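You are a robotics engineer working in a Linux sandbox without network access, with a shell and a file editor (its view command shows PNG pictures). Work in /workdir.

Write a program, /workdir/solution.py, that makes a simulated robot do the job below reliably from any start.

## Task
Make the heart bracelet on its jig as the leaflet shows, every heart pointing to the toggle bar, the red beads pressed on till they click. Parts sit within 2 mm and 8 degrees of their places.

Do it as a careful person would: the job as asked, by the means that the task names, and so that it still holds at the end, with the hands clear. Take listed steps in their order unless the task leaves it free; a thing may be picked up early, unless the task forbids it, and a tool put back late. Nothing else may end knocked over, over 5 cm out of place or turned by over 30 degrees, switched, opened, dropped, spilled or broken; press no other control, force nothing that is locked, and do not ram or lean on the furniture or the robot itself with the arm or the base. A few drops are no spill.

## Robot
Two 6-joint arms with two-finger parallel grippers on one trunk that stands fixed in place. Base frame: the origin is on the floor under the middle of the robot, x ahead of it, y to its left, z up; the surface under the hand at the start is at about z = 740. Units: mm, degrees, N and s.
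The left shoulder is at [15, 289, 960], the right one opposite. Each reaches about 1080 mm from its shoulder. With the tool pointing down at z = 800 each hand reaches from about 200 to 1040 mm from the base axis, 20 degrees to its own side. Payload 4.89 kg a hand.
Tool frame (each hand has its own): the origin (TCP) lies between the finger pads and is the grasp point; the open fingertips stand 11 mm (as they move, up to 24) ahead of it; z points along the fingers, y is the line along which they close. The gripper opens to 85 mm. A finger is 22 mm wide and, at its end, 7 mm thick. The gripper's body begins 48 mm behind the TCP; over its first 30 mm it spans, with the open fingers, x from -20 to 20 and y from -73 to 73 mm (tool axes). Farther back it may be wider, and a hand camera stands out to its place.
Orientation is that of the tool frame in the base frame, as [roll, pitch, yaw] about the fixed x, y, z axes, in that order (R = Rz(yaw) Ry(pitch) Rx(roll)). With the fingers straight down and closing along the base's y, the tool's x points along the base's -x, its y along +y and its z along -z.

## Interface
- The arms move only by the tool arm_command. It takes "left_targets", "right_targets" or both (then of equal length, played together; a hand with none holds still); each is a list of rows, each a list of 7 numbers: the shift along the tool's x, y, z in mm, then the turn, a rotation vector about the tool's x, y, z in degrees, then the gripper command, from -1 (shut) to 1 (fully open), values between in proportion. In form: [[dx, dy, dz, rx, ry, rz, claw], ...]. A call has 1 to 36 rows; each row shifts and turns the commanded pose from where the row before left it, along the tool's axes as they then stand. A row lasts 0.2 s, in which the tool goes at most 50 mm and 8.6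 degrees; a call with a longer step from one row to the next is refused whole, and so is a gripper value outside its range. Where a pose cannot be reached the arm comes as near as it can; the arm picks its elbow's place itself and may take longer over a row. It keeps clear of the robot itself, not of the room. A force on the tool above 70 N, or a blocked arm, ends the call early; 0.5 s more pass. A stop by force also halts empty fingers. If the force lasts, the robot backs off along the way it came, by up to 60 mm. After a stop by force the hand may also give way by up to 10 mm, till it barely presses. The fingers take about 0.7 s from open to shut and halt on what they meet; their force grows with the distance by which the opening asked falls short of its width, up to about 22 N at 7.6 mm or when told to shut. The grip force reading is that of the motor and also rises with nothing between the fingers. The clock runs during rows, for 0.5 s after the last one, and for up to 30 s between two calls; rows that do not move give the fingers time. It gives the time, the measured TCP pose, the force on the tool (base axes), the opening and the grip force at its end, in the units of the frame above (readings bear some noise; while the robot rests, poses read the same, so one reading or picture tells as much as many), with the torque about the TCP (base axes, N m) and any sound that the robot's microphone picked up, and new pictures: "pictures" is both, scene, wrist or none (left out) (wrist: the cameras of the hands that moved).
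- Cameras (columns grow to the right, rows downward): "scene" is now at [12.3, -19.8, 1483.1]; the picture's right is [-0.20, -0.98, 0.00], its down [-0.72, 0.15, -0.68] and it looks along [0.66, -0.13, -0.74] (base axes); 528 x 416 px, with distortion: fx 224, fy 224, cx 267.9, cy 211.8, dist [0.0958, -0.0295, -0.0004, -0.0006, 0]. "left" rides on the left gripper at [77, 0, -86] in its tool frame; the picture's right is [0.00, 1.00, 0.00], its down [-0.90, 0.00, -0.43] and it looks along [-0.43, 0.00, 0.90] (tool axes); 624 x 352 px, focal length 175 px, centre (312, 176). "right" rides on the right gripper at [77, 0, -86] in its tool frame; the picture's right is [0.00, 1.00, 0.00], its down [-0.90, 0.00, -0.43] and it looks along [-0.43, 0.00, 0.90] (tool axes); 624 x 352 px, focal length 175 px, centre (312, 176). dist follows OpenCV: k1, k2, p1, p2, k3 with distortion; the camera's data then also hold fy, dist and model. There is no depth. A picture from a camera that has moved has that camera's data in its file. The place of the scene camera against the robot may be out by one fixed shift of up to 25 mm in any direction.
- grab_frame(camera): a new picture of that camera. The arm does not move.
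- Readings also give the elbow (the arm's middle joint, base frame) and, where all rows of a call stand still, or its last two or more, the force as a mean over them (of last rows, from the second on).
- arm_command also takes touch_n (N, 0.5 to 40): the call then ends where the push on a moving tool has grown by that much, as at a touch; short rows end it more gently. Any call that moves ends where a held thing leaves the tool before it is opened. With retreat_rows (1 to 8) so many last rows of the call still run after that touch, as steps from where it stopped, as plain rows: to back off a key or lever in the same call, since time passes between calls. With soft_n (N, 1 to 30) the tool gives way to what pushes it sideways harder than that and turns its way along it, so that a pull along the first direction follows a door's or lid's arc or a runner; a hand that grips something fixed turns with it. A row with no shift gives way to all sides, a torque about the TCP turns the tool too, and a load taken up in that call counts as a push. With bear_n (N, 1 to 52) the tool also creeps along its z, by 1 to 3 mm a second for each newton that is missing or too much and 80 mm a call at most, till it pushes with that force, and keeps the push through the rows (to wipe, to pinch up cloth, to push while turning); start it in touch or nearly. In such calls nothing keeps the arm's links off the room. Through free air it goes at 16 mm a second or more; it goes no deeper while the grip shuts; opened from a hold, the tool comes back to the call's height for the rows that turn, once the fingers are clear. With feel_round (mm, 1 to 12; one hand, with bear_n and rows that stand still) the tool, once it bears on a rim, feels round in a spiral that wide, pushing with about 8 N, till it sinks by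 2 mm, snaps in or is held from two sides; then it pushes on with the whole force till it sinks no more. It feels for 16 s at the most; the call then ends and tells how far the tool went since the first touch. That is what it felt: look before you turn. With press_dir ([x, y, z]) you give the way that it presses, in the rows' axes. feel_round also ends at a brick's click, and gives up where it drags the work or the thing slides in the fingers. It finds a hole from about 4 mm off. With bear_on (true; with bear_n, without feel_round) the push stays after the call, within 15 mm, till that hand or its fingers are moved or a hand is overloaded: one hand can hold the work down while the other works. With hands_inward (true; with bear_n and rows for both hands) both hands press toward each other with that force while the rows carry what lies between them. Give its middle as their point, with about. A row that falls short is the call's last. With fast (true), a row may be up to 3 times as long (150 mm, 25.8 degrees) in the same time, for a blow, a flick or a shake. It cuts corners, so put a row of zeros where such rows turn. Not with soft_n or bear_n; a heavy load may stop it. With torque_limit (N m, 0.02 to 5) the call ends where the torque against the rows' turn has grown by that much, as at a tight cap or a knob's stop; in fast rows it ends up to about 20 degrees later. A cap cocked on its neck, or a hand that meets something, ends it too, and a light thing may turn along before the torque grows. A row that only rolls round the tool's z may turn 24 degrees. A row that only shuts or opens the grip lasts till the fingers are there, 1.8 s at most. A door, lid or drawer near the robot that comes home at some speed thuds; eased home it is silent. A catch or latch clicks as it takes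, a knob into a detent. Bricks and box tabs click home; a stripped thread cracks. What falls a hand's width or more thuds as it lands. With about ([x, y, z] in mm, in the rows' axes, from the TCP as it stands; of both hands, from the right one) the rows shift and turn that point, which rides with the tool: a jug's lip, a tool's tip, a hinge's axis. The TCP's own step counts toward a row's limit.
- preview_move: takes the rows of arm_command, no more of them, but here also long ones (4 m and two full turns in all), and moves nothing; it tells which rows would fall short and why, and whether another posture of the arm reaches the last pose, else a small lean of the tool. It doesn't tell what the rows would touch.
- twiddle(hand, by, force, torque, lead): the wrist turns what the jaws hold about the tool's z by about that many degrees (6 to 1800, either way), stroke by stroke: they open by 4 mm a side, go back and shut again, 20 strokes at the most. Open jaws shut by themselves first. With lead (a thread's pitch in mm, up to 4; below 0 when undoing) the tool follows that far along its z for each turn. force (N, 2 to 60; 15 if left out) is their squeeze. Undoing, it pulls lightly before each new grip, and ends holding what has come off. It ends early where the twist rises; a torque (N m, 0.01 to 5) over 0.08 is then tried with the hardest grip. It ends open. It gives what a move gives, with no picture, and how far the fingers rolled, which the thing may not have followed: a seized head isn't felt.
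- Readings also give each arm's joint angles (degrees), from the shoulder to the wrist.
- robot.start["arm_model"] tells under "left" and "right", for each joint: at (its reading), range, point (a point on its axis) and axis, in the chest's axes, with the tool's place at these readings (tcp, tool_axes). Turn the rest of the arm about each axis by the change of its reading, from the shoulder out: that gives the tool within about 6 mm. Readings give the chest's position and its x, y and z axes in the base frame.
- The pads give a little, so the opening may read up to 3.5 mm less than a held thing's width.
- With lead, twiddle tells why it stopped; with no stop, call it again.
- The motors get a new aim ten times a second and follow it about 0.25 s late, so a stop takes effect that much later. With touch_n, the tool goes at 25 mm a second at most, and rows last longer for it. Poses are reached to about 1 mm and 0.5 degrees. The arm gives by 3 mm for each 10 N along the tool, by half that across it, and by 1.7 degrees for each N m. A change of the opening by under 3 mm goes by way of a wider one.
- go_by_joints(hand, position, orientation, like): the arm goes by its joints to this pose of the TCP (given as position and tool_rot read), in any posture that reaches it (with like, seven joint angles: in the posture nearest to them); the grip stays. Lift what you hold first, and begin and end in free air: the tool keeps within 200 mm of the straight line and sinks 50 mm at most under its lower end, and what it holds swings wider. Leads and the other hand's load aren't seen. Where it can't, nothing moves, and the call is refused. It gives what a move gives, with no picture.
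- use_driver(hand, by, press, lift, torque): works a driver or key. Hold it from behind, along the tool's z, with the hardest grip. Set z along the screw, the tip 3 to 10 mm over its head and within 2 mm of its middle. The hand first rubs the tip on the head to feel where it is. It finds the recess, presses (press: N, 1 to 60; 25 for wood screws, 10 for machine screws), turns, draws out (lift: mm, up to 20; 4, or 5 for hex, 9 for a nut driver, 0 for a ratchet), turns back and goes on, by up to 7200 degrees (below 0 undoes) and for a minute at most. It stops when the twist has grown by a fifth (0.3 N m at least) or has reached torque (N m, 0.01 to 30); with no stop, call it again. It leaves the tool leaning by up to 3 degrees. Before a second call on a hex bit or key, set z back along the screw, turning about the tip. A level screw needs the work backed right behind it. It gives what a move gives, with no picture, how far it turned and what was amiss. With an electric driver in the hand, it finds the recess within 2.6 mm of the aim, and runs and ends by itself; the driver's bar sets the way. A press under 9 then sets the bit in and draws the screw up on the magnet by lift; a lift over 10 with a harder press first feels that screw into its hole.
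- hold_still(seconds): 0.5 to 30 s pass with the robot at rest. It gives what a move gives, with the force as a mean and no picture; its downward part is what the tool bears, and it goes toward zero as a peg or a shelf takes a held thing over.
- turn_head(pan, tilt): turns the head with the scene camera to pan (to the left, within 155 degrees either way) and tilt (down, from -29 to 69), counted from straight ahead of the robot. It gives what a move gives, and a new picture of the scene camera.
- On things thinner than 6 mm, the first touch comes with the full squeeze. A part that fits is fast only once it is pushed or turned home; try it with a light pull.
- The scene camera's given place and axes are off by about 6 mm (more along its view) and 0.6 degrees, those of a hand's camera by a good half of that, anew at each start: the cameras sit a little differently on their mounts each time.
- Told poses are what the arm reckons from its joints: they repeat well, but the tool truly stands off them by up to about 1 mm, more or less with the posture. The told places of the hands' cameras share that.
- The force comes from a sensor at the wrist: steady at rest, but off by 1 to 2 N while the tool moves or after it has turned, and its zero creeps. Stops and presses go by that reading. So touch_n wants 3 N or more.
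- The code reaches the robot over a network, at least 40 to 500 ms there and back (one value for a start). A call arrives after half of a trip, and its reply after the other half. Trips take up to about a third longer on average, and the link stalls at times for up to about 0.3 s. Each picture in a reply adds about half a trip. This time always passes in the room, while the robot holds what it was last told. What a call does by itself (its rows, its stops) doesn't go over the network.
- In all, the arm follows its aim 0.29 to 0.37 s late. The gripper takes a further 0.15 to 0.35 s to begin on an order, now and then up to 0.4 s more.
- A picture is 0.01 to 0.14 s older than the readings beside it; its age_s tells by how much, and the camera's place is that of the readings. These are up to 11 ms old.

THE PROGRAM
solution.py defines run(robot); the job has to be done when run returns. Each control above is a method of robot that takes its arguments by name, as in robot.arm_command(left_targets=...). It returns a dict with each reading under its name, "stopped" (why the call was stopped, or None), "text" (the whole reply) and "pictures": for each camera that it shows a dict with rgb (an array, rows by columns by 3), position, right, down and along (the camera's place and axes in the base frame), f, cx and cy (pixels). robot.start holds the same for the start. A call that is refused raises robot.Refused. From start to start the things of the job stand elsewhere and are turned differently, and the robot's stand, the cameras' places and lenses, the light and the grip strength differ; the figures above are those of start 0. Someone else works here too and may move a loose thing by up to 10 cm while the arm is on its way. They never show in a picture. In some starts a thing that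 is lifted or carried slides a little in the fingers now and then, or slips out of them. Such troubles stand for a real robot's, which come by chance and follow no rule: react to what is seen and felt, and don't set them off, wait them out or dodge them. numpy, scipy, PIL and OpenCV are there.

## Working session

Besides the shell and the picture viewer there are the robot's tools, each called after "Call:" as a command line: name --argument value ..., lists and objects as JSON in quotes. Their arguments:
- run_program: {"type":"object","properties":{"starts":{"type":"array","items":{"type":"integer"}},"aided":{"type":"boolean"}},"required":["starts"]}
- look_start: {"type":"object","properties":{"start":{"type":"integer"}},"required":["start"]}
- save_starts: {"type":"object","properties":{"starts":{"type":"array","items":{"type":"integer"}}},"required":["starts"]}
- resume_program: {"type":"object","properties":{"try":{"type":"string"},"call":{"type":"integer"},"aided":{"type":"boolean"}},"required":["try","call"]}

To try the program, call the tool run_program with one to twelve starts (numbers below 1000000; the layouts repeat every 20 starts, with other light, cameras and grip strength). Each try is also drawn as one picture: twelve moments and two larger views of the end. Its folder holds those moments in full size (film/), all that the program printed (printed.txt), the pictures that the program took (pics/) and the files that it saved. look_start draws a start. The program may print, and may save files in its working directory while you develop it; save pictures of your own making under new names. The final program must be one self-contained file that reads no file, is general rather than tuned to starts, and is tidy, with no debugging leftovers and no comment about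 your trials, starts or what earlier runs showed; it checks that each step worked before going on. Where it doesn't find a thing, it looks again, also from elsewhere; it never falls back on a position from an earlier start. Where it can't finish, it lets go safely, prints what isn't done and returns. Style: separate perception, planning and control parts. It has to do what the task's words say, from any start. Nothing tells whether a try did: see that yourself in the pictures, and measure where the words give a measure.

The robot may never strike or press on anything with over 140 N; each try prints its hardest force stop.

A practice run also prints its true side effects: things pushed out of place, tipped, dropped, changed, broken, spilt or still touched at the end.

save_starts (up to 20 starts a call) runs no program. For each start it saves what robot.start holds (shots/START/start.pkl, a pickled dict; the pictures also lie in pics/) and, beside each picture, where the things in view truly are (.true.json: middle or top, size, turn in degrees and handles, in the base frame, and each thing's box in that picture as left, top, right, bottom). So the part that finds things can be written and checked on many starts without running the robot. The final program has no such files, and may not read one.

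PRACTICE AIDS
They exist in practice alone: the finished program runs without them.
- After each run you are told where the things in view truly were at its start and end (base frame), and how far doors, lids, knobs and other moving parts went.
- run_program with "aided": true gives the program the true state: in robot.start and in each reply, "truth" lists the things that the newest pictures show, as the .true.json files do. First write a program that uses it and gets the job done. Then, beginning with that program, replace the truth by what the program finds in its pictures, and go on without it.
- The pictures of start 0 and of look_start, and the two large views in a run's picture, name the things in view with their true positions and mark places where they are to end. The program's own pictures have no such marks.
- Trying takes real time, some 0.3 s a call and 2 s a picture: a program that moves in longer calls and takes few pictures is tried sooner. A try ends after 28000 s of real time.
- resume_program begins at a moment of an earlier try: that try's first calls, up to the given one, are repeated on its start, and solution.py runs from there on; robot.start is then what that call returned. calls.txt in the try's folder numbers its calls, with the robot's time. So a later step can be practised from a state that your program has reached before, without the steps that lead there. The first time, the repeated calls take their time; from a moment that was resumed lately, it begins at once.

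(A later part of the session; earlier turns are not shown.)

```bash
cd /workdir; sed -n 155,245p src/p1_perception.py; cat src/p2_planning.py
```

```text
    image = np.where(view.shows(points), 0.5 - image, 0).astype(np.float32)
    plate, contrast = find_rectangle(image, points, PLATE_HALF, 14, 2, near.yaw + np.arange(-40, 41, 2))
    return fit_plate(view, plate @ Pose(-UP * PLATE_Z), search=12) if contrast > 0.55 else None


def fit_plate(view, jig, search=4.0):
    """The jig's pose from those upper edges of its plate that face away from the camera, or None."""
    eye = jig.local(view.pose.position)
    spots, outward = [], []
    for axis, sign in product((0, 1), (-1, 1)):
        if sign * eye[axis] < PLATE_HALF[axis]:
            for along in np.arange(-PLATE_HALF[1 - axis] + 5, PLATE_HALF[1 - axis] - 4, 2.0):
                spots.append((*np.roll((sign * PLATE_HALF[axis], along), axis), PLATE_Z))
                outward.append(sign * np.eye(3)[axis])
    spots, outward = np.array(spots), np.array(outward)
    design = np.c_[outward[:, :2], np.cross(spots, outward)[:, 2] * np.radians(1)]
    metal = view.logs[..., 0] - 0.5 * view.blue
    for reach in (search, 2.5):
        steps = np.arange(-reach, reach, 0.1)
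        profiles = view.sample(metal, jig(spots[:, None] + outward[:, None] * steps[:, None]))
        fall = -gaussian_filter1d(profiles, 6, axis=1, order=1, mode="nearest") * 10
        usable = (fall.max(1) > 0.12) & view.shows(jig(spots))
        if usable.sum() < 30:
            return None
        rows, offsets = design[usable], steps[fall.argmax(1)][usable]
        change = np.zeros(3)
        for scale in (3.0, 1.0, 0.3):
            change = least_squares(lambda c: np.r_[rows @ c - offsets, 0.05 * c], change, loss="cauchy", f_scale=scale).x
        jig = jig @ Pose((*change[:2], 0), yaw=change[2])
    agreeing = np.abs(rows @ change - offsets) < 0.5
    return jig if agreeing.sum() >= 30 else None


def plate_seems_gone(view):
    """Whether the blue board shows where the jig's plate is believed to be."""
    image, points = view.from_above(view.blue, Pose(UP * PLATE_Z), PLATE_HALF - 3, 2)
    blue = image[view.shows(points)] > 0.9
    return blue.sum() > max(40, 0.1 * len(blue))


def steepest_fall(profiles, places, allowed=True):
    """The place at which each profile falls most steeply."""
    fall = -gaussian_filter1d(profiles, 2.5, axis=1, order=1, mode="nearest") * allowed
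    weight = np.clip(fall - 0.5 * fall.max(1, keepdims=True), 0, None)
    return (weight * places).sum(1) / (weight.sum(1) + 1e-9)


def find_pocket(view, guess, search):
    """The pixel at the middle of the empty pocket near a point, or None."""
    grey = view.rgb.astype(np.float32).mean(2)
    image, points = view.from_above(grey, Pose(guess), (search + 7, search + 7), 0.25)
    pattern = (length(square_grid(7, 0.25, 0)) < POCKET_RADIUS).astype(np.float32)
    match = cv2.matchTemplate(image, pattern, cv2.TM_CCOEFF_NORMED)
    if match.max() < 0.75:
        return None
    middle = points[tuple(np.array(np.unravel_index(match.argmax(), match.shape)) + len(pattern) // 2)]
    radii = np.arange(POCKET_RADIUS - 2, POCKET_RADIUS + 2, 0.1)
    cos, sin, _ = CIRCLE.T
    ellipse = np.c_[cos, sin, np.ones(len(CIRCLE)), cos ** 2 - sin ** 2, cos * sin]
    for _ in range(2):
        star = middle + CIRCLE[:, None] * radii[:, None]
        if not view.shows(star, len(grey) - 2).all():
            return None
        rim = steepest_fall(view.sample(grey, star), radii)
        terms = np.linalg.lstsq(ellipse, rim, rcond=None)[0]
        middle = middle + (*terms[:2], 0)
    return view.project(middle) if np.std(ellipse @ terms - rim) < 0.2 else None


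def calibrate(views, rough):
    """A hand camera's error, as a pose, and the jig's pose from pictures of the empty pockets, or None.

    The height of `rough` is taken as given.
    """
    pockets = np.array([(0, y, POCKET_SEEN_AT) for y in POCKETS])
    spread = np.array([4, 4, 4, 0.35, 0.35, 0.35, 30, 30, 0.1, 10])

    def unpack(state):
        error = Pose(state[:3], turn(state[3:6]))
        jig = rough @ Pose((*state[6:8], 0), turn((state[8], 0, state[9])))
        return error, jig, [View(view.picture, view.pose @ error) for view in views]

    def misses(state):
        _, jig, corrected = unpack(state)
        seen = [view.project(jig(pockets)) for view in corrected]
        return np.array([seen[shot][pocket] - pixel for (shot, pocket), pixel in found.items()])

    state, found = np.zeros(10), {}
    for shot in range(len(views)):
        _, jig, corrected = unpack(state)
        for pocket, guess in enumerate(jig(pockets)):
# ======================================================================================
# Planning (in the jig's frame)
# ======================================================================================

PAD_HALF, FINGER_THICKNESS, FULL_OPENING = 11.0, 7.5, 85.0
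TRAVEL_Z = 21.0                 # the fingertips travel at this height, over everything on the board
EYE_Z = 136.0                   # the camera's height for a close look
SURVEY_Z = 175.0                # and for a search
SURVEY_HALF = (85.0, 135.0)     # the window that one picture of a search covers
NEAR_LANE, FAR_LANE = -95.0, 78.0   # strips of bare board along which parts are carried
POST_TOP = 11.0
BEVEL = 2.3                     # the pads grip only from so far behind the fingertips
FULL_BITE = 3.8                 # how far the fingertips reach past the contacts where they have room
LEANS = (0, 12, -12, 25, -25, 38, -40, 46, -55, -62)    # on its side, the hand's camera allows no more than 46


def tool_axes(yaw, lean=0.0):
    """Fingers down and closing along y at yaw 0; a lean above 0 points them away from the camera's side."""
    return turn(UP * yaw) @ turn((0, -lean, 0)) @ np.diag([-1.0, 1.0, -1.0])


def yaw_and_lean(tool):
    closing, along = tool.axes[:, 1], tool.axes[:, 2]
    yaw = np.degrees(np.arctan2(-closing[0], closing[1]))
    return np.array([yaw, np.degrees(np.arctan2(along @ turn(UP * yaw)[:, 0], -along[2]))])


def between(start, end, share):
    """A tool pose on the way from one to another; yaw and lean change evenly."""
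    angles = yaw_and_lean(start)
    swing = tool_axes(*angles + share * (yaw_and_lean(end) - angles)) @ tool_axes(*angles).T
    return Pose(start.position + share * (end.position - start.position), swing @ start.axes)


def tip_ahead(opening):
    """How far the fingertips stand ahead of the TCP."""
    return np.sqrt(57.5 ** 2 - (opening / 2 - 5.5) ** 2) - 33.5


def raised(tool, height=TRAVEL_Z, held=None):
    """The tool moved straight up or down till its fingertips, and a part held in its frame, just clear a height."""
    lowest = tool([(x, 0, tip_ahead(11)) for x in (-PAD_HALF, PAD_HALF)])[:, 2].min()
    if held:
        lowest = min(lowest, held.placed(tool @ held.pose).bottom)
    return tool.shifted(UP * (height - lowest))


class Reach:
    """Tells from the arm's model which tool poses (base frame) it reaches with its elbow still bent."""

    def __init__(self, start, side):
        model = start["arm_model"][side]
        points, axes = np.array(model["point"]), np.array(model["axis"])

        def off_axis(point, joint):
            return length(np.cross(point - points[joint], axes[joint]))

        self.shoulder = np.array(start["chest position"]) + points[0] @ np.array(start["chest axes"])
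        self.span = off_axis(points[3], 1) + off_axis(points[4], 3) - 16
        self.wrist = off_axis(points[6], 4) ** 2 - off_axis(points[6], 5) ** 2
        self.wrist = np.sqrt(max(self.wrist, 0))
        self.hand = off_axis(np.array(model["tcp"]), 5)

    def spare(self, tool):
        """How much farther the arm could stretch; below 0 if the pose is out of its reach."""
        out = tool((0, 0, -self.hand)) - self.shoulder
        forearm_end = out - self.wrist * unit(np.cross(tool.axes[:, 2], np.cross(UP, out)))
        yaw, bearing = yaw_and_lean(tool)[0], np.degrees(np.arctan2(out[1], out[0]))
        if max(abs(yaw), abs(yaw - bearing)) > 160 or self.shoulder[2] + forearm_end[2] < TABLE_HEIGHT + 100:
            return -1.0
        return self.span - length(forearm_end)


def grid_of(*lines):
    return np.array(list(product(*lines)), float)


@cache
def hand_points(width, opening):
    """Points (tool frame) on the hand while its fingers go from one opening to the other."""
    tip, back = tip_ahead(width), opening / 2 + FINGER_THICKNESS
    sweep = np.linspace(width / 2, back, 7)
    half = np.vstack([grid_of(np.linspace(-PAD_HALF, PAD_HALF, 12), sweep, [tip]),
                      grid_of([-PAD_HALF, PAD_HALF], sweep, tip - np.array([5, 10, 20, 35])),
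                      grid_of([-13, 0, 13], back + np.array([4, 8, 12]), [tip - 17, tip - 35]),
                      grid_of([-20, 20], range(0, 74, 18), [-48, -78]),
                      grid_of([-50, 50], [0, 25, 50], [-110, -160, -210, -290]),
                      grid_of([60, 100], [0, 25], [-70])])
    return np.vstack([half, half * (1, -1, 1)])


def clearance(tool, width, opening, others):
    """How high the hand stands over the kit and the other parts, at its closest."""
    points = tool(hand_points(round(width, 1), round(opening, 1)))
    gap = (points[:, 2] - ground(points, margin=0.7)).min()
    points = points[points[:, 2] < TRAVEL_Z + 10]
    for part in others:
        near = points[np.abs(points - part.pose.position)[:, :2].max(1) < part.shape.extent + 2]
        if len(near):
            balls = part.balls
            over = length(near[:, None, :2] - balls[:, :2]) < balls[:, 3] + 1.2
            gap = np.where(over, near[:, 2:] - balls[:, 2] - balls[:, 3] - 0.5, np.inf).min(initial=gap)
    return gap


@dataclass(eq=False)
class Grip:
    tool: Pose
    width: float                # of the part between the pads
    opening: float              # of the fingers on their way in and out
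    bite: float                 # how far the fingertips reach past the contacts
    overlap: float              # and how far the pads' sides do
    skew: float                 # how far the two contacts are from lying opposite, as a slope
    on_floor: bool              # whether the fingertips must come down on the ground first

    @property
    def shortfall(self):
        """How far the contacts lie outside the pads, which then hold by their rims alone."""
        return np.hypot(max(0.0, BEVEL - self.bite), max(0.0, -self.overlap))

    def resembles(self, other):
        return (np.abs(yaw_and_lean(self.tool) - yaw_and_lean(other.tool)) < (20, 10)).all()


def is_upright(part):
    return part.tilt < 1


def grips_on(part, yaw, lean, offsets, gaps, others, skews=(0.0, 0.35)):
    """The grips at a yaw and lean, with the part `offsets` off the pads' middle and `gaps` spare on each side."""
    balls, axes = part.balls, tool_axes(yaw, lean)
    if part.shape is STUD and part.tilt < 50:
        balls = balls[np.isin(STUD.balls[:, 2], (7, 8, 9))]
    local = balls[:, :3] @ axes
    sides = [sign * local[:, 1] + balls[:, 3] for sign in (1, -1)]
    contacts = np.array([local[side > side.max() - 0.15].mean(0) for side in sides])
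    width = sides[0].max() + sides[1].max()
    skew = length((contacts[0] - contacts[1])[::2]) / width
    depth = contacts[:, 2].max() + FULL_BITE - 0.4 * (part.shape is BEAD) - tip_ahead(width)
    for gap, offset in product(gaps, offsets) if skews[0] <= skew < skews[1] else ():
        tool = Pose(axes @ (contacts[:, 0].mean() - offset, (sides[0].max() - sides[1].max()) / 2, depth), axes)
        room = clearance(tool, width, width + 2 * gap, others)
        tool = tool.shifted(UP * max(0.0, -room))
        across, _, along = tool.local(contacts @ axes.T).T
        bite, overlap = tip_ahead(width) - along.max(), PAD_HALF - np.abs(across).max()
        grip = Grip(tool, width, width + 2 * gap, bite, overlap, skew, room < 0.8)
        if grip.shortfall < 1:
            yield grip


def tool_at_goal(part, goal, tool):
    """Where the tool must be for the part that it holds to be at its goal."""
    if part.shape.is_link:
        return goal.pose @ part.pose.inverse() @ tool
    return tool.shifted(goal.pose.position - part.pose.position)


def by_nearness(arms, point):
    return sorted(arms, key=lambda arm: length(arm.jig(point) - arm.reach.shoulder))


def plan_direct(part, goal, arms, others, failed):
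    """An arm and a grip with which the part can go straight to its goal, or None."""
    if not is_upright(part) or ground(part.pose.position, margin=part.shape.extent / 2) >= 0:
        return None
    if part.shape.is_link:
        yaws = sorted([wrap(part.pose.yaw), wrap(part.pose.yaw + 180)], key=abs)
    else:
        yaws = sorted(range(-90, 91, 15), key=abs)
    offsets = {STUD: (6, 0, -6, 8, -8), BEAD: (3, 0, -3, 7, -7)}.get(part.shape, (0, 4, -4, 7, -7))
    for lean, gap, arm, yaw in product((0, 8, -8, 15, -15), (4.5, 2.5), by_nearness(arms, part.pose.position), yaws):
        if not arm.reaches(Pose(part.pose.position + UP * 22, tool_axes(yaw, lean)), margin=-15):
            continue
        for grip in grips_on(part, yaw, lean, offsets, [gap], others):
            at_goal = tool_at_goal(part, goal, grip.tool)
            if (grip.skew < 0.1 and grip.bite > 3 and grip.overlap > 2.5 and sum(map(grip.resembles, failed)) < 2
                    and all(arm.reaches(pose) for tool in (grip.tool, at_goal) for pose in (tool, raised(tool)))
                    and clearance(at_goal, grip.width, grip.opening, others) > 0.3):
                return arm, grip
    return None


def in_hand(part, tool):
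    return part.placed(tool.inverse() @ part.pose)


def leaned(held, lean):
    """A held part with the tool at the origin, at yaw 0 and a lean."""
    return held.placed(Pose(axes=tool_axes(0, lean)) @ held.pose)


def landing_doubt(held, lean):
    """How doubtful it is that a held part comes to stand upright when the hand leans, touches the ground and opens."""
    part, hand = leaned(held, lean), Pose(axes=tool_axes(0, lean))
    fall = max(0.0, part.bottom + raised(hand, 0).position[2])
    goal = 90 * (held.shape is BEAD and part.tilt > 50)          # an upturned bead is laid on its side first
    miss, safe = abs(part.tilt - goal), {STUD: 48, BEAD: 32}.get(held.shape, 10)
    return goal / 30 + max(miss - safe, 0) / 8 + miss / 100 + fall / 8


def plan_any_grip(part, arms, others, failed, skews=(0.0, 0.35)):
    """An arm and the surest grip with which an awkwardly lying part can be set down better, or None.

    A link that lies flat is too low for the pads, except for their corners when the hand leans far.
    """
    def grip_doubt(grip):
        yaw, lean = yaw_and_lean(grip.tool)
        hold = min(grip.bite, 3.5) + min(grip.overlap, 3) / 2 - 12 * grip.skew - 3 * grip.shortfall - grip.width / 12
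        ease = (grip.opening - grip.width) / 10 - abs(yaw) / 300 - abs(lean) / 150
        return 1.5 * sum(map(grip.resembles, failed)) - hold - ease

    def doubt(grip):
        return grip_doubt(grip) + min(landing_doubt(in_hand(part, grip.tool), lean) for lean in LEANS)

    def offsets(lean):
        corner = PAD_HALF - (FULL_BITE - BEVEL) * np.tan(np.radians(abs(lean)))
        return (0, 5, -5, 8.5, -8.5, corner * np.sign(lean))

    yaws = wrap(part.pose.yaw + np.arange(0, 360, 5 if part.shape.is_link or 10 < part.tilt < 170 else 15))
    grips = [grip for lean, yaw in product(LEANS, yaws)
             for grip in grips_on(part, yaw, lean, offsets(lean), (4.5, 2), others, skews)
             if grip.overlap > 1.5 and not grip.shortfall or abs(lean) > 35]
    options = ((arm, grip) for grip, arm in product(sorted(grips, key=doubt), by_nearness(arms, part.pose.position))
               if arm.reaches(grip.tool) and arm.reaches(raised(grip.tool)))
    best, least = None, np.inf
    for arm, grip in islice(options, 30):
        if doubt(grip) < least:
            total = grip_doubt(grip) + plan_put_down(arm, grip.tool, in_hand(part, grip.tool), grip.width, others)[0]
            best, least = ((arm, grip), total) if total < least - 0.2 else (best, least)
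    return best


def plan_put_down(arm, tool, held, width, others):
    """How to set a held part down where it is easy to grip: upright, and a link on a narrow support.

    Returns a measure of what falls short of that, and the tool's poses on the way.
    """
    yaw, lean = yaw_and_lean(tool)
    options = []
    for new_lean in {*LEANS, round(lean)}:
        part, doubt = leaned(held, new_lean), landing_doubt(held, new_lean)
        places = [((NEAR_LANE, y, BOARD_Z), new_yaw, doubt + 2.0 * part.shape.is_link)
                  for y, new_yaw in product((0, 45, -45, 90, -90), (90, -90, 0))]
        if part.shape.is_link and part.tilt < 10:
            rests = [*product(HEART_STANDS, (0, 180)), *product(STUD_RAIL_GAPS * (part.shape is not RING), (90, -90))]
            places += [((*rest, HOLDER_Z), wrap(facing - part.pose.yaw), part.tilt / 10) for rest, facing in rests]
        for spot, new_yaw, drawback in places:
            room = min([26] + [length((other.pose.position - spot)[:2]) - other.shape.extent for other in others])
            end = Pose(spot - turn(UP * new_yaw) @ (*part.pose.position[:2], part.bottom), tool_axes(new_yaw, new_lean))
            effort = abs(new_lean - lean) / 400 + abs(new_yaw - yaw) / 600 + length(end.position - tool.position) / 1500
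            options.append((drawback + 26 - room + effort, end))
    for drawback, end in sorted(options, key=lambda option: option[0]):
        route = [raised(pose, TRAVEL_Z + 4, held) for pose in (tool, end)]
        on_the_way = (between(*route, share) for share in (0.25, 0.5, 0.75, 1))
        if arm.reaches(end) and all(arm.reaches(pose) and clearance(pose, 0, 40, []) > 5 for pose in on_the_way):
            fall = max(0.0, -clearance(end, width, width + 12, others))
            if fall < 15:
                return drawback, [*route, end.shifted(UP * fall)]
    return 100.0, [raised(tool), raised(tool).shifted(-UP * 9)]


def room_at(spot, others):
    """How far a spot on the board is from its edge, from what stands on it and from other parts."""
    edge = (BOARD_HALF - np.abs(spot[:2] - BOARD_MIDDLE)).min()
    walls = length(np.maximum(np.abs(spot[:2] - BLOCKS[1:, :2]) - BLOCKS[1:, 2:4], 0)).min()
    return min(edge + 15, walls, *(length((other.pose.position - spot)[:2]) - other.shape.extent for other in others))


def plan_shove(part, arms, others):
    """An arm, a pose of its shut fingers and a shift with which they shove a part more into the open, or None."""
    middle, balls = part.pose.position, part.balls
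    options = []
    for heading, way, aside in product(range(0, 360, 10), (15, 30, 45, 60), (0, 4, -4)):
        frame = Pose((*middle[:2], part.bottom), yaw=heading)
        behind = (frame.local(balls[:, :3])[:, 0] - balls[:, 3]).min() - PAD_HALF - 2
        tool = Pose(frame((behind, aside, tip_ahead(0))), tool_axes(wrap(heading, 180)))
        shift = frame.axes[:, 0] * way
        gain = min(room_at(middle + shift, others), 50) - room_at(middle, others) - abs(aside) - way / 20
        options.append((gain, tool, shift))
    for gain, tool, shift in sorted(options, key=lambda option: -option[0]):
        steps = np.linspace(0, 1, 13)[:, None] * shift
        if gain > 0 and all(
                (ground(balls[:, :3] + step) < balls[:, 2]).all() and clearance(tool.shifted(step), 0, 0, others) > -1
                for step in steps):
            for arm in by_nearness(arms, middle):
                if all(map(arm.reaches, (raised(tool), tool, raised(tool.shifted(shift))))):
                    return arm, tool, shift
    return None


def carry_route(arm, part, start, end):
    """Tool poses at travel height from beside a part to beside its goal, along a strip of bare board."""
    for lane in (FAR_LANE, NEAR_LANE):
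        route = [raised(Pose((lane, *tool.position[1:]), tool.axes)) for tool in (start, end)]
        if lane == NEAR_LANE or part.shape.is_link and start.position[0] > 10 and all(map(arm.reaches, route)):
            return route


def viewpoint(arm, point, eye_z, aside=0.0):
    """A tool pose from which the arm's camera has a clear view of a point, or None."""
    for lean in (0, 10, 20, 30):
        back = (eye_z - point[2]) * np.tan(np.radians(7 + lean))
        axes = tool_axes(0, lean)
        tool = Pose((point[0] - back, point[1] + aside, eye_z) - axes @ arm.mount.position, axes)
        if arm.reaches(tool) and clearance(tool, 0, FULL_OPENING, []) > 10:
            return tool
    return None


def calibration_poses(arm):
    """Tool poses that show the pockets from three sides, drawn in where the arm is too short."""
    inward = unit(arm.jig.local(arm.reach.shoulder) * LEVEL)
    for yaw, ahead in ((0, 60), (0, 0), (90, 0), (90, 50), (-90, 50), (-90, 0)):
        tool = Pose(turn(UP * yaw) @ (ahead, 0, 43), tool_axes(yaw))
        yield from [pose for pose in (tool.shifted(inward * way) for way in range(0, 90, 10))
                    if arm.reaches(pose, margin=5)][:1]


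def search_points(part):
    """The middles of windows that cover all places where a part may be, the nearest to its last place first."""
    near, points = part.pose.position, grid_of((-15, -80, 85), (0, -250, 250, -125, 125, -330, 330), [HOLDER_Z])
    if part.shape is BEAD:
        points = [*points, *grid_of([-200], range(-440, 441, 220), [TABLE_Z]), *grid_of([-60, 80], [-440, 440], [TABLE_Z])]
    return [np.r_[near[:2], HOLDER_Z]] + sorted(points, key=lambda point: length((point - near)[:2] * (1.5, 1)))


def will_do(part, goal):
    """Whether a part is of the kind that a step needs. Only hearts come in several colours."""
    return part.shape is goal.shape and (part.colour == goal.colour or goal.shape is not HEART)


def pins(part):
    """The points at which a part meets the line of a stud."""
    return part.pose([(x, 0, 0) for x in part.shape.eyelets or (0,)])


def drift(part, before):
    """How far the holes of a part are, seen from above, from where they were."""
    return length((pins(part) - pins(before)) * LEVEL).max()


def is_buried(goal, seated):
    """Whether a seated part has another on top of it."""
    return any(length((pins(other)[:, None] - pins(goal)) * LEVEL).min() < 5
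               for other in seated if other.pose.position[2] > goal.pose.position[2] + 1)


def sits_at(part, goal):
    """Whether a part is at its goal, with room to spare within the job's tolerance."""
    shift = part.pose.position - goal.pose.position
    askew = abs(wrap(part.pose.yaw - goal.pose.yaw)) if part.shape.is_link else 0
    return is_upright(part) and length(shift[:2]) < 1.6 and abs(shift[2]) < 3 and askew < 6.5
```

```bash
cd /workdir; sed -n 1,300p src/p3_control.py
```

```text
# ======================================================================================
# Control
# ======================================================================================

PARKING = {"left": (480, 520, 1000), "right": (480, -520, 1000)}        # base frame
CRUISE_Z = 200.0                # the TCP's height on the way from and to the parking place
SHUT_TIP = 23.7                 # from the TCP to the shut fingertips as they touch
TOUCH, PRESS = 3.0, 9.0
MOST_ROWS = 36
MOST_DRIFT = 6.0                # a part that has slid farther in the fingers is gripped anew
MOST_ATTEMPTS = 20              # at any one step
LAST_LINK = LEAFLET[-7]         # after it, and at the end, all the work is looked over


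class Mishap(Exception):
    """A step went wrong in a way that a new attempt may mend."""


class GiveUp(Exception):
    """The job cannot be finished."""


class Arm:
    """One arm with its gripper and camera. It takes and gives poses in the jig's frame."""

    def __init__(self, robot, side):
        self.robot, self.side, self.reading = robot, side, robot.start
        self.reach = Reach(robot.start, side)
        self.jig = Pose()                       # in the base frame, as this arm reckons it
        self.aim = self.measured                # the commanded pose, in the base frame
        self.mount = self.measured.inverse() @ told_pose(robot.start["pictures"][side])
        self.claw, self.parked, self.heard_click = 1.0, False, False
        self.held = None                        # the part between the fingers, in the tool's frame
        self.dropped = None                     # a part as it was when the fingers lost it
        self.chance = np.random.default_rng(0)

    @property
    def measured(self):
        axes = Rotation.from_euler("xyz", self.reading[f"{self.side}_tool_rot"], degrees=True).as_matrix()
        return Pose(self.reading[f"{self.side}_position"], axes)

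    @property
    def tool(self):
        return self.jig.inverse() @ self.measured

    @property
    def commanded(self):
        return self.jig.inverse() @ self.aim

    @property
    def opening(self):
        return self.reading[f"{self.side}_opening"]

    def load(self, tool=None):
        """The held part, with the tool where it is or at another pose."""
        return self.held.placed((tool or self.tool) @ self.held.pose)

    def reaches(self, tool, margin=0.0):
        return self.reach.spare(self.jig @ tool) >= margin

    def rows_to(self, goal, step):
        """Rows from the commanded pose to a goal. Each makes up for the rounding of the one before."""
        start = self.commanded
        way, swing = goal.position - start.position, yaw_and_lean(goal) - yaw_and_lean(start)
        count = int(max(length(way) / step, length(swing) / 7.5)) + 1
        for pose in [between(start, goal, share) for share in np.arange(1, count) / count] + [goal]:
            change = self.commanded.inverse() @ pose
            row = np.round([*change.position, *Rotation.from_matrix(change.axes).as_rotvec(degrees=True)], 1)
            self.aim = self.aim @ Pose(row[:3], turn(row[3:]))
            yield [*row.tolist(), self.claw]

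    def send(self, rows, **options):
        """One call. Returns why it was stopped, or an empty text."""
        self.parked = False
        try:
            self.reading = self.robot.arm_command(**{f"{self.side}_targets": rows}, **options)
        except self.robot.Refused as refusal:
            self.aim = self.measured
            raise Mishap(f"a move was refused: {refusal}") from refusal
        stopped = self.reading["stopped"] or ""
        self.heard_click |= bool(re.search(r"heard:.*(snap|click)", self.reading["text"]))
        if "on the row's line" in stopped and "touch_n" in options:
            self.aim = Pose((*self.aim.position[:2], self.measured.position[2]), self.aim.axes)
        elif stopped:
            self.aim = self.measured
        if self.held and ("left the tool" in stopped or self.opening < 1.5):
            self.dropped, self.held = self.load(), None
            raise Mishap(f"the {self.dropped.name} slipped out of the fingers")
        return stopped

    def still(self, count):
        return [[0.0] * 6 + [self.claw]] * count

    def move(self, *goals, opening=None, step=45.0, pause=1, picture=False):
        """Go through poses in free air, with a pause at each."""
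        if opening is not None:
            self.claw = float(np.clip(2 * opening / FULL_OPENING - 1, -1, 1))
        rows, travelled = [], np.zeros(3)
        for goal in goals or [self.commanded]:
            travelled += np.abs((self.jig @ goal).position - self.aim.position)
            rows += [*self.rows_to(goal, step), *self.still(pause)]
        for first in range(0, len(rows), MOST_ROWS):
            last = first + MOST_ROWS >= len(rows)
            stopped = self.send(rows[first:first + MOST_ROWS], pictures="wrist" if picture and last else "none")
            if stopped:
                raise Mishap(stopped)
        miss = self.measured.position - self.aim.position
        if length(miss) > 3 or (self.aim.inverse() @ self.measured).tilt > 1.5:
            self.aim = self.measured
        else:
            self.aim = self.aim.shifted(0.25 * miss * (travelled > 1.5))
        if length(miss) > 10:
            raise Mishap(f"the {self.side} arm fell short by {length(miss):.0f} mm")

    def lower(self, height, touch=TOUCH):
        """Go straight down till the TCP is at a height. Tell how far above it a touch stopped the hand."""
        depth = self.tool.position[2] - height
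        rows = self.rows_to(self.commanded.shifted(-UP * depth), max(2.0, depth / 30))
        stopped = self.send([*rows, *self.still(1)], touch_n=touch)
        if stopped and "as much as was asked" not in stopped:
            raise Mishap(stopped)
        return self.tool.position[2] - height

    def feel_for_hole(self):
        """Feel round till the held part sinks into a hole. Tell whether it did."""
        stopped = self.send(self.still(3), bear_n=TOUCH, feel_round=4)
        self.aim = self.measured
        return "sank" in stopped

    def rise(self):
        if raised(self.tool, held=self.held).position[2] > self.tool.position[2] + 1:
            self.move(raised(self.commanded, held=self.held), step=15)

    def travel(self, goal, **options):
        """Go to a pose at or above the travel height, from wherever the hand is."""
        self.rise()
        over = [Pose((*goal.position[:2], CRUISE_Z), goal.axes)] if self.tool.position[2] > CRUISE_Z - 10 else []
        self.move(*filter(self.reaches, over), goal, **options)

    def park(self):
        if not self.parked:
            self.rise()
            here = self.commanded
            above = Pose((here.position[0] - 60, here.position[1], max(CRUISE_Z, here.position[2])), here.axes)
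            self.move(above, self.jig.inverse() @ Pose(PARKING[self.side], tool_axes(0)))
            self.parked = True

    def settle(self, goal, tolerance=0.2):
        """Bring the fingertips exactly to their place. Tiny steps don't move the arm, so it goes off and back."""
        tips = (0, 0, SHUT_TIP)
        self.move(goal)
        for _ in range(10):
            error = ((self.jig @ goal)(tips) - self.measured(tips)) * LEVEL
            off = np.abs(error) > tolerance
            if not off.any():
                return
            place = (self.jig @ goal)(tips) - self.measured.axes @ tips
            again = Pose(np.where(off, place, self.aim.position), self.aim.axes)
            away = again.shifted(-np.sign(error) * off * self.chance.uniform(1.6, 2.6))
            self.move(self.jig.inverse() @ away, self.jig.inverse() @ again, pause=0)
        if length(error) > 1.2:
            raise Mishap("the hand does not come to rest at its place")

    def look(self, goal=None, **options):
        """A picture from where the hand is, or from another pose."""
        if goal:
            self.travel(goal, picture=True, **options)
        else:
            self.move(picture=True, pause=0, **options)
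        return View(self.reading["pictures"][self.side], self.tool @ self.mount)

    def close_on(self, width, slack):
        """Shut the fingers. Tell whether they hold something of about that width."""
        self.claw = -1.0
        stopped = self.send(self.still(3))
        return not stopped and abs(self.opening - width) <= slack

    def release(self, opening):
        self.held = None
        self.move(opening=opening, pause=2)
        self.rise()


class Job:
    """What is known of the parts, and the steps that bring them onto the jig."""

    def __init__(self, robot):
        self.robot = robot
        self.arms = [Arm(robot, "left"), Arm(robot, "right")]
        self.arm = None                         # the one at work; the other is parked
        self.loose, self.seated = [], []
        self.lost = None                        # a part that is not where it was last known to be
        self.failed = deque(maxlen=4)           # the latest grips that have come to nothing at this step

    # ---- finding the jig ----

    def use(self, arm):
        for other in self.arms:
            if other is not arm:
                other.park()
        self.arm = arm
        return arm

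    def sight_board(self):
        picture = self.robot.start["pictures"]["scene"]
        board = find_board(View(picture, told_pose(picture)))
        for pan in (0, 30, -30):
            if board is None:
                for arm in self.arms:
                    arm.park()
                picture = self.robot.turn_head(pan=pan, tilt=45)["pictures"]["scene"]
                board = find_board(View(picture, told_pose(picture)))
        if board is None:
            raise GiveUp("the work board is not in sight")
        return board

    def sight_plate(self, arm):
        """The jig's pose in its supposed frame, looked for from several places."""
        for x, y in ((0, 0), (-60, 0), (-30, 90), (-30, -90)):
            tool = viewpoint(arm, (x, y, PLATE_Z), SURVEY_Z + 45)
            plate = tool and find_plate(self.use(arm).look(tool), Pose())
            if plate:
                return plate
        raise GiveUp("the jig is not in sight")

    def register(self, arm):
        """Find the jig exactly, as this arm reckons it, and the true place of the arm's camera."""
        arm.jig = arm.jig @ self.sight_plate(arm)
        views = [arm.look(tool, opening=FULL_OPENING) for tool in calibration_poses(arm)]
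        first = calibrate(views, Pose())
        if first is None:
            raise Mishap("the pockets of the jig were not seen clearly")
        between_pockets = first[1]((0, 64 * np.sign(arm.reach.shoulder[1]), 0))
        arm.travel(raised(Pose(between_pockets, tool_axes(0))), opening=0)
        rail = arm.lower(SHUT_TIP - 10) - 10
        arm.rise()
        second = calibrate(views, Pose(UP * rail))
        if second is None or rail < -9:
            raise Mishap("the rail of the jig was not where it was seen")
        arm.mount, arm.jig = arm.mount @ second[0], arm.jig @ second[1]

    def set_up(self):
        jig = self.sight_board()
        for arm, side in zip(self.arms, (1, -1)):
            for other in self.arms[self.arms.index(arm):]:
                other.jig = jig
            for _ in range(4):
                try:
                    self.register(arm)
                    self.survey(np.array([-15, 235 * side, HOLDER_Z]), [arm])
                    break
                except Mishap as mishap:
                    print(f"Setting up the {arm.side} arm again: {mishap}")
            else:
                raise GiveUp("the jig could not be measured")
            jig = arm.jig

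    def shift_jig(self, change):
        for arm in self.arms:
            arm.jig = arm.jig @ change

    def follow_jig(self):
        """Look at the jig, and shift its frame along if it has been moved. Returns the picture."""
        arm = self.arm
        plate = self.sight_plate(arm)
        moved = length(plate([(0, y, 0) for y in POCKETS]) - [(0, y, 0) for y in POCKETS]).max() > 3
        if moved:
            self.shift_jig(plate)
        view = arm.look(viewpoint(arm, np.zeros(3), EYE_Z))
        error = jig_error(view, self.seated)
        if error and (moved or length(error.position) + abs(error.yaw) > 1.2):
            self.shift_jig(error)
            view = View(view.picture, error.inverse() @ view.pose)
        return view

    def check_jig(self):
        """Take note of parts that are no longer seated on the jig."""
        view = self.follow_jig()
        for goal in [goal for goal in self.seated if not is_buried(goal, self.seated)]:
            seen = fit_part([view], goal, FLAT)
            if not (seen.score > 0.6 and drift(seen, goal) < 1 or self.is_seated(goal) or self.is_seated(goal, 32)):
                self.seated.remove(goal)
                self.loose.append(goal.placed(goal.pose))

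    # ---- finding the parts ----

    def views_of(self, point, eye_z, asides, arms=None):
        """Pictures of a point from side by side, by the arm at work or else the nearest that reaches."""
        arms = arms or by_nearness(self.arms, point)
        if self.arm in arms and self.arm.reaches(Pose(point + (60, 0, 50), tool_axes(0))):
            arms = [self.arm] + arms
        for arm in arms:
            tools = [viewpoint(arm, point, eye_z, aside) for aside in asides]
            if all(tools):
                tools.sort(key=lambda tool: length(tool.position - arm.tool.position))
                return [self.use(arm).look(tool) for tool in tools]
        return []

    def take_stock(self, view, point, half):
```

```bash
cd /workdir; sed -n 300,573p src/p3_control.py
```

```text
    def take_stock(self, view, point, half):
        """Bring the list of loose parts up to date in a window. Returns those that were not known there."""
        known, found = self.loose, spot_parts(view, point, half, self.seated)

        def same(part, other):
            return part.shape is other.shape and length((part.pose.position - other.pose.position)[:2]) < 8

        self.loose = found + [part for part in known if not any(same(part, other) for other in found)]
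        return [part for part in found if not any(same(part, other) for other in known)]

    def survey(self, point, arms=None):
        views = self.views_of(point, SURVEY_Z, [0], arms)
        return self.take_stock(views[0], point, SURVEY_HALF) if views else []

    def inspect(self, guess, baseline=52):
        """A part as a close look shows it, or None if it is not there."""
        views = self.views_of(guess.pose.position, EYE_Z, (-baseline, baseline))
        part = views and examine(views, guess)
        if not part or part.score < LEAST_SCORE[part.shape]:
            return None
        return replace(part, colour=colour_of(views, part))

    def is_seated(self, goal, baseline=52):
        part = self.inspect(goal, baseline)
        return bool(part) and sits_at(part, goal)

    def candidates(self, goal):
        """Parts that may do for a step: a lost one, then known ones, then whatever a search shows."""
        def known():
            return sorted((part for part in self.loose if will_do(part, goal)), key=lambda part: (
                part.score < SURE, abs(ground(part.pose.position) - HOLDER_Z) < 1,
                -length(self.arms[1].jig(part.pose.position) - self.arms[1].reach.shoulder)))

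        lost, self.lost = self.lost, None
        for point in search_points(lost) if lost else ():
            yield from [part for part in self.survey(point) if part.shape is lost.shape]
        last = goal
        for last in known():
            yield last
        for point in search_points(last):
            self.survey(point)
            yield from known()
        self.check_jig()

    def confirm(self, guess):
        """Put what a close look shows in the place of a loose part."""
        part = self.inspect(guess)
        self.loose = [other for other in self.loose if other is not guess] + [part] * bool(part)
        return part

    def neighbours(self, part):
        return [other for other in self.loose
                if other is not part and length(other.pose.position - part.pose.position) < 50]

    def locate(self, goal):
        for guess in self.candidates(goal):
            part = self.confirm(guess)
            if part and will_do(part, goal):
                for other in self.neighbours(part):
                    if other.score < SURE:
                        self.confirm(other)
                return part
        raise Mishap(f"no {goal.name} was found")

    # ---- handling the parts ----

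    def others(self, part=None):
        return [other for other in self.loose + self.seated if other is not part]

    def lose(self, part):
        """Have a part looked for anew, beginning where it was last."""
        self.loose, self.lost = [other for other in self.loose if other is not part], part

    def pick_up(self, arm, part, grip):
        self.lose(part)
        self.failed.append(grip)
        self.use(arm).travel(raised(grip.tool), opening=grip.opening)
        arm.settle(raised(grip.tool, ground(part.pose.position, margin=30) + 16), tolerance=0.35)
        spare = 3.0 * grip.on_floor
        if arm.lower(grip.tool.position[2] - spare) - spare > 1.5:
            raise Mishap(f"the fingers met something on their way to the {part.name}")
        if not arm.close_on(grip.width, slack=2.5 if is_upright(part) else max(2.5, grip.width / 3)):
            arm.release(grip.opening)
            raise Mishap(f"the fingers missed the {part.name}")
        self.lost = None
        closing = arm.tool.axes[:, 1]
        part = part.placed(part.pose.shifted(closing * (closing @ (arm.tool.position - grip.tool.position))))
        arm.held = in_hand(part, arm.tool)
        arm.rise()

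    def follow_held(self):
        """Look at the held part over bare board, and take note of how it has slid in the fingers."""
        arm, view = self.arm, self.arm.look()
        before = arm.load()
        seen = fit_held(view, before, arm.tool, arm.opening)
        if seen.score < SEEN_IN_HAND:
            raise Mishap(f"the {before.name} does not lie level in the fingers")
        share = 1.0 if drift(seen, before) > 1.2 else 0.6 if before.shape.is_link else 0.3
        change = before.pose.inverse() @ seen.pose
        arm.held = arm.held.placed(arm.held.pose @ Pose(share * change.position, yaw=share * change.yaw))
        if drift(seen, before) > MOST_DRIFT:
            raise Mishap(f"the {before.name} has slid too far in the fingers")

    def holds_true(self, view, slack):
        """Whether a picture shows the held part where it is believed to be."""
        arm = self.arm
        seen = fit_held(view, arm.load(), arm.tool, arm.opening)
        return seen.score > SEEN_OVER_JIG and drift(seen, arm.load()) < slack

    def put_down(self):
        arm = self.arm
        arm.rise()
        *route, end = plan_put_down(arm, arm.commanded, arm.held, arm.opening, self.others())[1]
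        arm.move(*route, step=25)
        arm.move(end.shifted(UP * 9), step=15)
        arm.lower(end.position[2] - 5)
        self.lose(arm.load())
        arm.release(arm.opening + 12)

    def carry(self, goal, grip):
        """Bring the held part to just above its goal. Returns the height of the TCP at which to let go."""
        arm = self.arm
        route = carry_route(arm, goal, grip.tool, tool_at_goal(arm.load(grip.tool), goal, grip.tool))
        for last in (False, True):
            arm.move(*route, step=25)
            self.follow_held()
            tool = tool_at_goal(arm.load(grip.tool), goal, grip.tool)
            arm.move(raised(tool), step=25)
            underside = 5.0 if goal.shape is STUD else POST_TOP + 2
            arm.settle(tool.shifted(UP * (underside + goal.shape.rest - goal.pose.position[2])))
            view = arm.look()
            if not last and plate_seems_gone(view):
                self.follow_jig()
            elif self.holds_true(view, slack=1.5):
                break
            route = [raised(tool), route[-1]]
        fall = max(0.4, 0.3 - clearance(tool, grip.width, grip.opening, self.others()))
        if fall > 4:
            raise Mishap(f"the fingers have no room at the place of the {goal.name}")
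        return tool.position[2] + fall * goal.shape.is_link

    def seat(self, goal, height, grip):
        arm = self.arm
        arm.heard_click = False
        if goal.shape is STUD:
            above = arm.lower(height - 4) - 4
            if 0.5 < above < 8:
                sank = arm.feel_for_hole()
                above = arm.tool.position[2] - height - 0.7 * sank
            if above > 0.6:
                raise Mishap("the stud did not find its pocket")
        elif goal.shape is BEAD:
            if arm.lower(height - 3, PRESS) > 7 and not arm.heard_click:
                raise Mishap("the bead did not go onto its stud")
        elif arm.lower(height) > 1.5 or not self.holds_true(arm.look(), slack=2.5):
            raise Mishap(f"the {goal.name} did not go over its studs")
        arm.release(grip.opening)

    def press_bead(self, goal):
        """Press on a bead with the shut fingers. Tell whether it clicked or went all the way down."""
        top = goal.pose.position + UP * BEAD.rest
        arm = next(arm for arm in by_nearness(self.arms, top) if arm.reaches(raised(Pose(top, tool_axes(0)))))
        self.use(arm).travel(raised(Pose(top, tool_axes(0)), TRAVEL_Z + 6), opening=0)
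        arm.heard_click = False
        arm.lower(top[2] + SHUT_TIP - 8, 2 * PRESS)
        home = arm.heard_click or abs(arm.tool.position[2] - SHUT_TIP - top[2]) < 1
        arm.rise()
        return home

    def shove(self, arm, part, tool, shift):
        self.lose(part)
        self.use(arm).travel(raised(tool), opening=0)
        if arm.lower(tool.position[2] - 3) > 4.5:
            raise Mishap(f"the fingers met something beside the {part.name}")
        arm.send([*arm.rows_to(arm.commanded.shifted(shift), 5), *arm.still(1)], touch_n=2 * TOUCH)
        arm.rise()

    def rearrange(self, part):
        """Bring an awkwardly lying part to where it is easier to grip."""
        others = self.others(part)
        plan = plan_any_grip(part, self.arms, others, self.failed)
        shove = not plan and plan_shove(part, self.arms, others)
        if shove:
            return self.shove(shove[0], part, *shove[1:])
        plan = plan or plan_any_grip(part, self.arms, others, self.failed, skews=(0.35, 1.0))
        if not plan:
            for other in [*self.neighbours(part), part]:
                self.lose(other)
            raise Mishap(f"the {part.name} lies where it cannot be gripped")
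        self.pick_up(plan[0], part, plan[1])
        self.put_down()
        self.failed.pop()

    def attempt(self, goal):
        """One try at a step. It ends with the part seated, or put where it is easier to grip."""
        part = self.locate(goal)
        if not sits_at(part, goal):
            plan = plan_direct(part, goal, self.arms, self.others(part), self.failed)
            if not plan:
                return self.rearrange(part)
            arm, grip = plan
            self.pick_up(arm, part, grip)
            self.seat(goal, self.carry(goal, grip), grip)
            if goal.shape is BEAD and arm.heard_click:
                return self.tick_off(goal)
            part = self.inspect(goal)
            self.loose, self.lost = self.loose + [part] * bool(part), None if part else goal
            if not part or not sits_at(part, goal):
                raise Mishap(f"the {goal.name} does not sit right")
        if goal.shape is BEAD and not self.press_bead(goal):
            raise Mishap("the bead did not click")
        self.loose.remove(part)
        self.tick_off(goal)

    def tick_off(self, goal):
        self.seated.append(goal)
        self.failed.clear()

    def free_hand(self):
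        """Put down what the working hand holds, or note where it was lost."""
        arm = self.arm
        if arm and arm.held:
            self.put_down()
        if arm and arm.dropped:
            self.lose(arm.dropped)
            arm.dropped = None
            arm.release(25)

    def take_bearings(self):
        """Free the hand and look over the work so far."""
        for _ in range(5):
            try:
                self.free_hand()
                return self.check_jig()
            except Mishap as mishap:
                print(f"Looking again: {mishap}")
        raise GiveUp("the jig could not be looked over")

    def assemble(self):
        attempts = Counter()
        while self.missing():
            goal = self.missing()[0]
            attempts[goal] += 1
            if attempts[goal] > MOST_ATTEMPTS:
                raise GiveUp(f"the {goal.name} could not be seated")
            try:
                self.attempt(goal)
            except Mishap as mishap:
                print(f"Trying again: {mishap}")
                self.take_bearings()
            else:
                if goal in self.seated and (goal is LAST_LINK or not self.missing()):
                    self.take_bearings()

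    def missing(self):
        return [goal for goal in LEAFLET if goal not in self.seated]

    def withdraw(self):
        for step in [self.free_hand] + [arm.park for arm in self.arms]:
            try:
                step()
            except Mishap as mishap:
                print(f"While withdrawing: {mishap}")


def run(robot):
    job = Job(robot)
    try:
        job.set_up()
        job.assemble()
        print("The bracelet is done.")
    except (GiveUp, Mishap) as trouble:
        print(f"Stopped: {trouble}. Not on the jig: {', '.join(goal.name for goal in job.missing())}.")
    job.withdraw()
```

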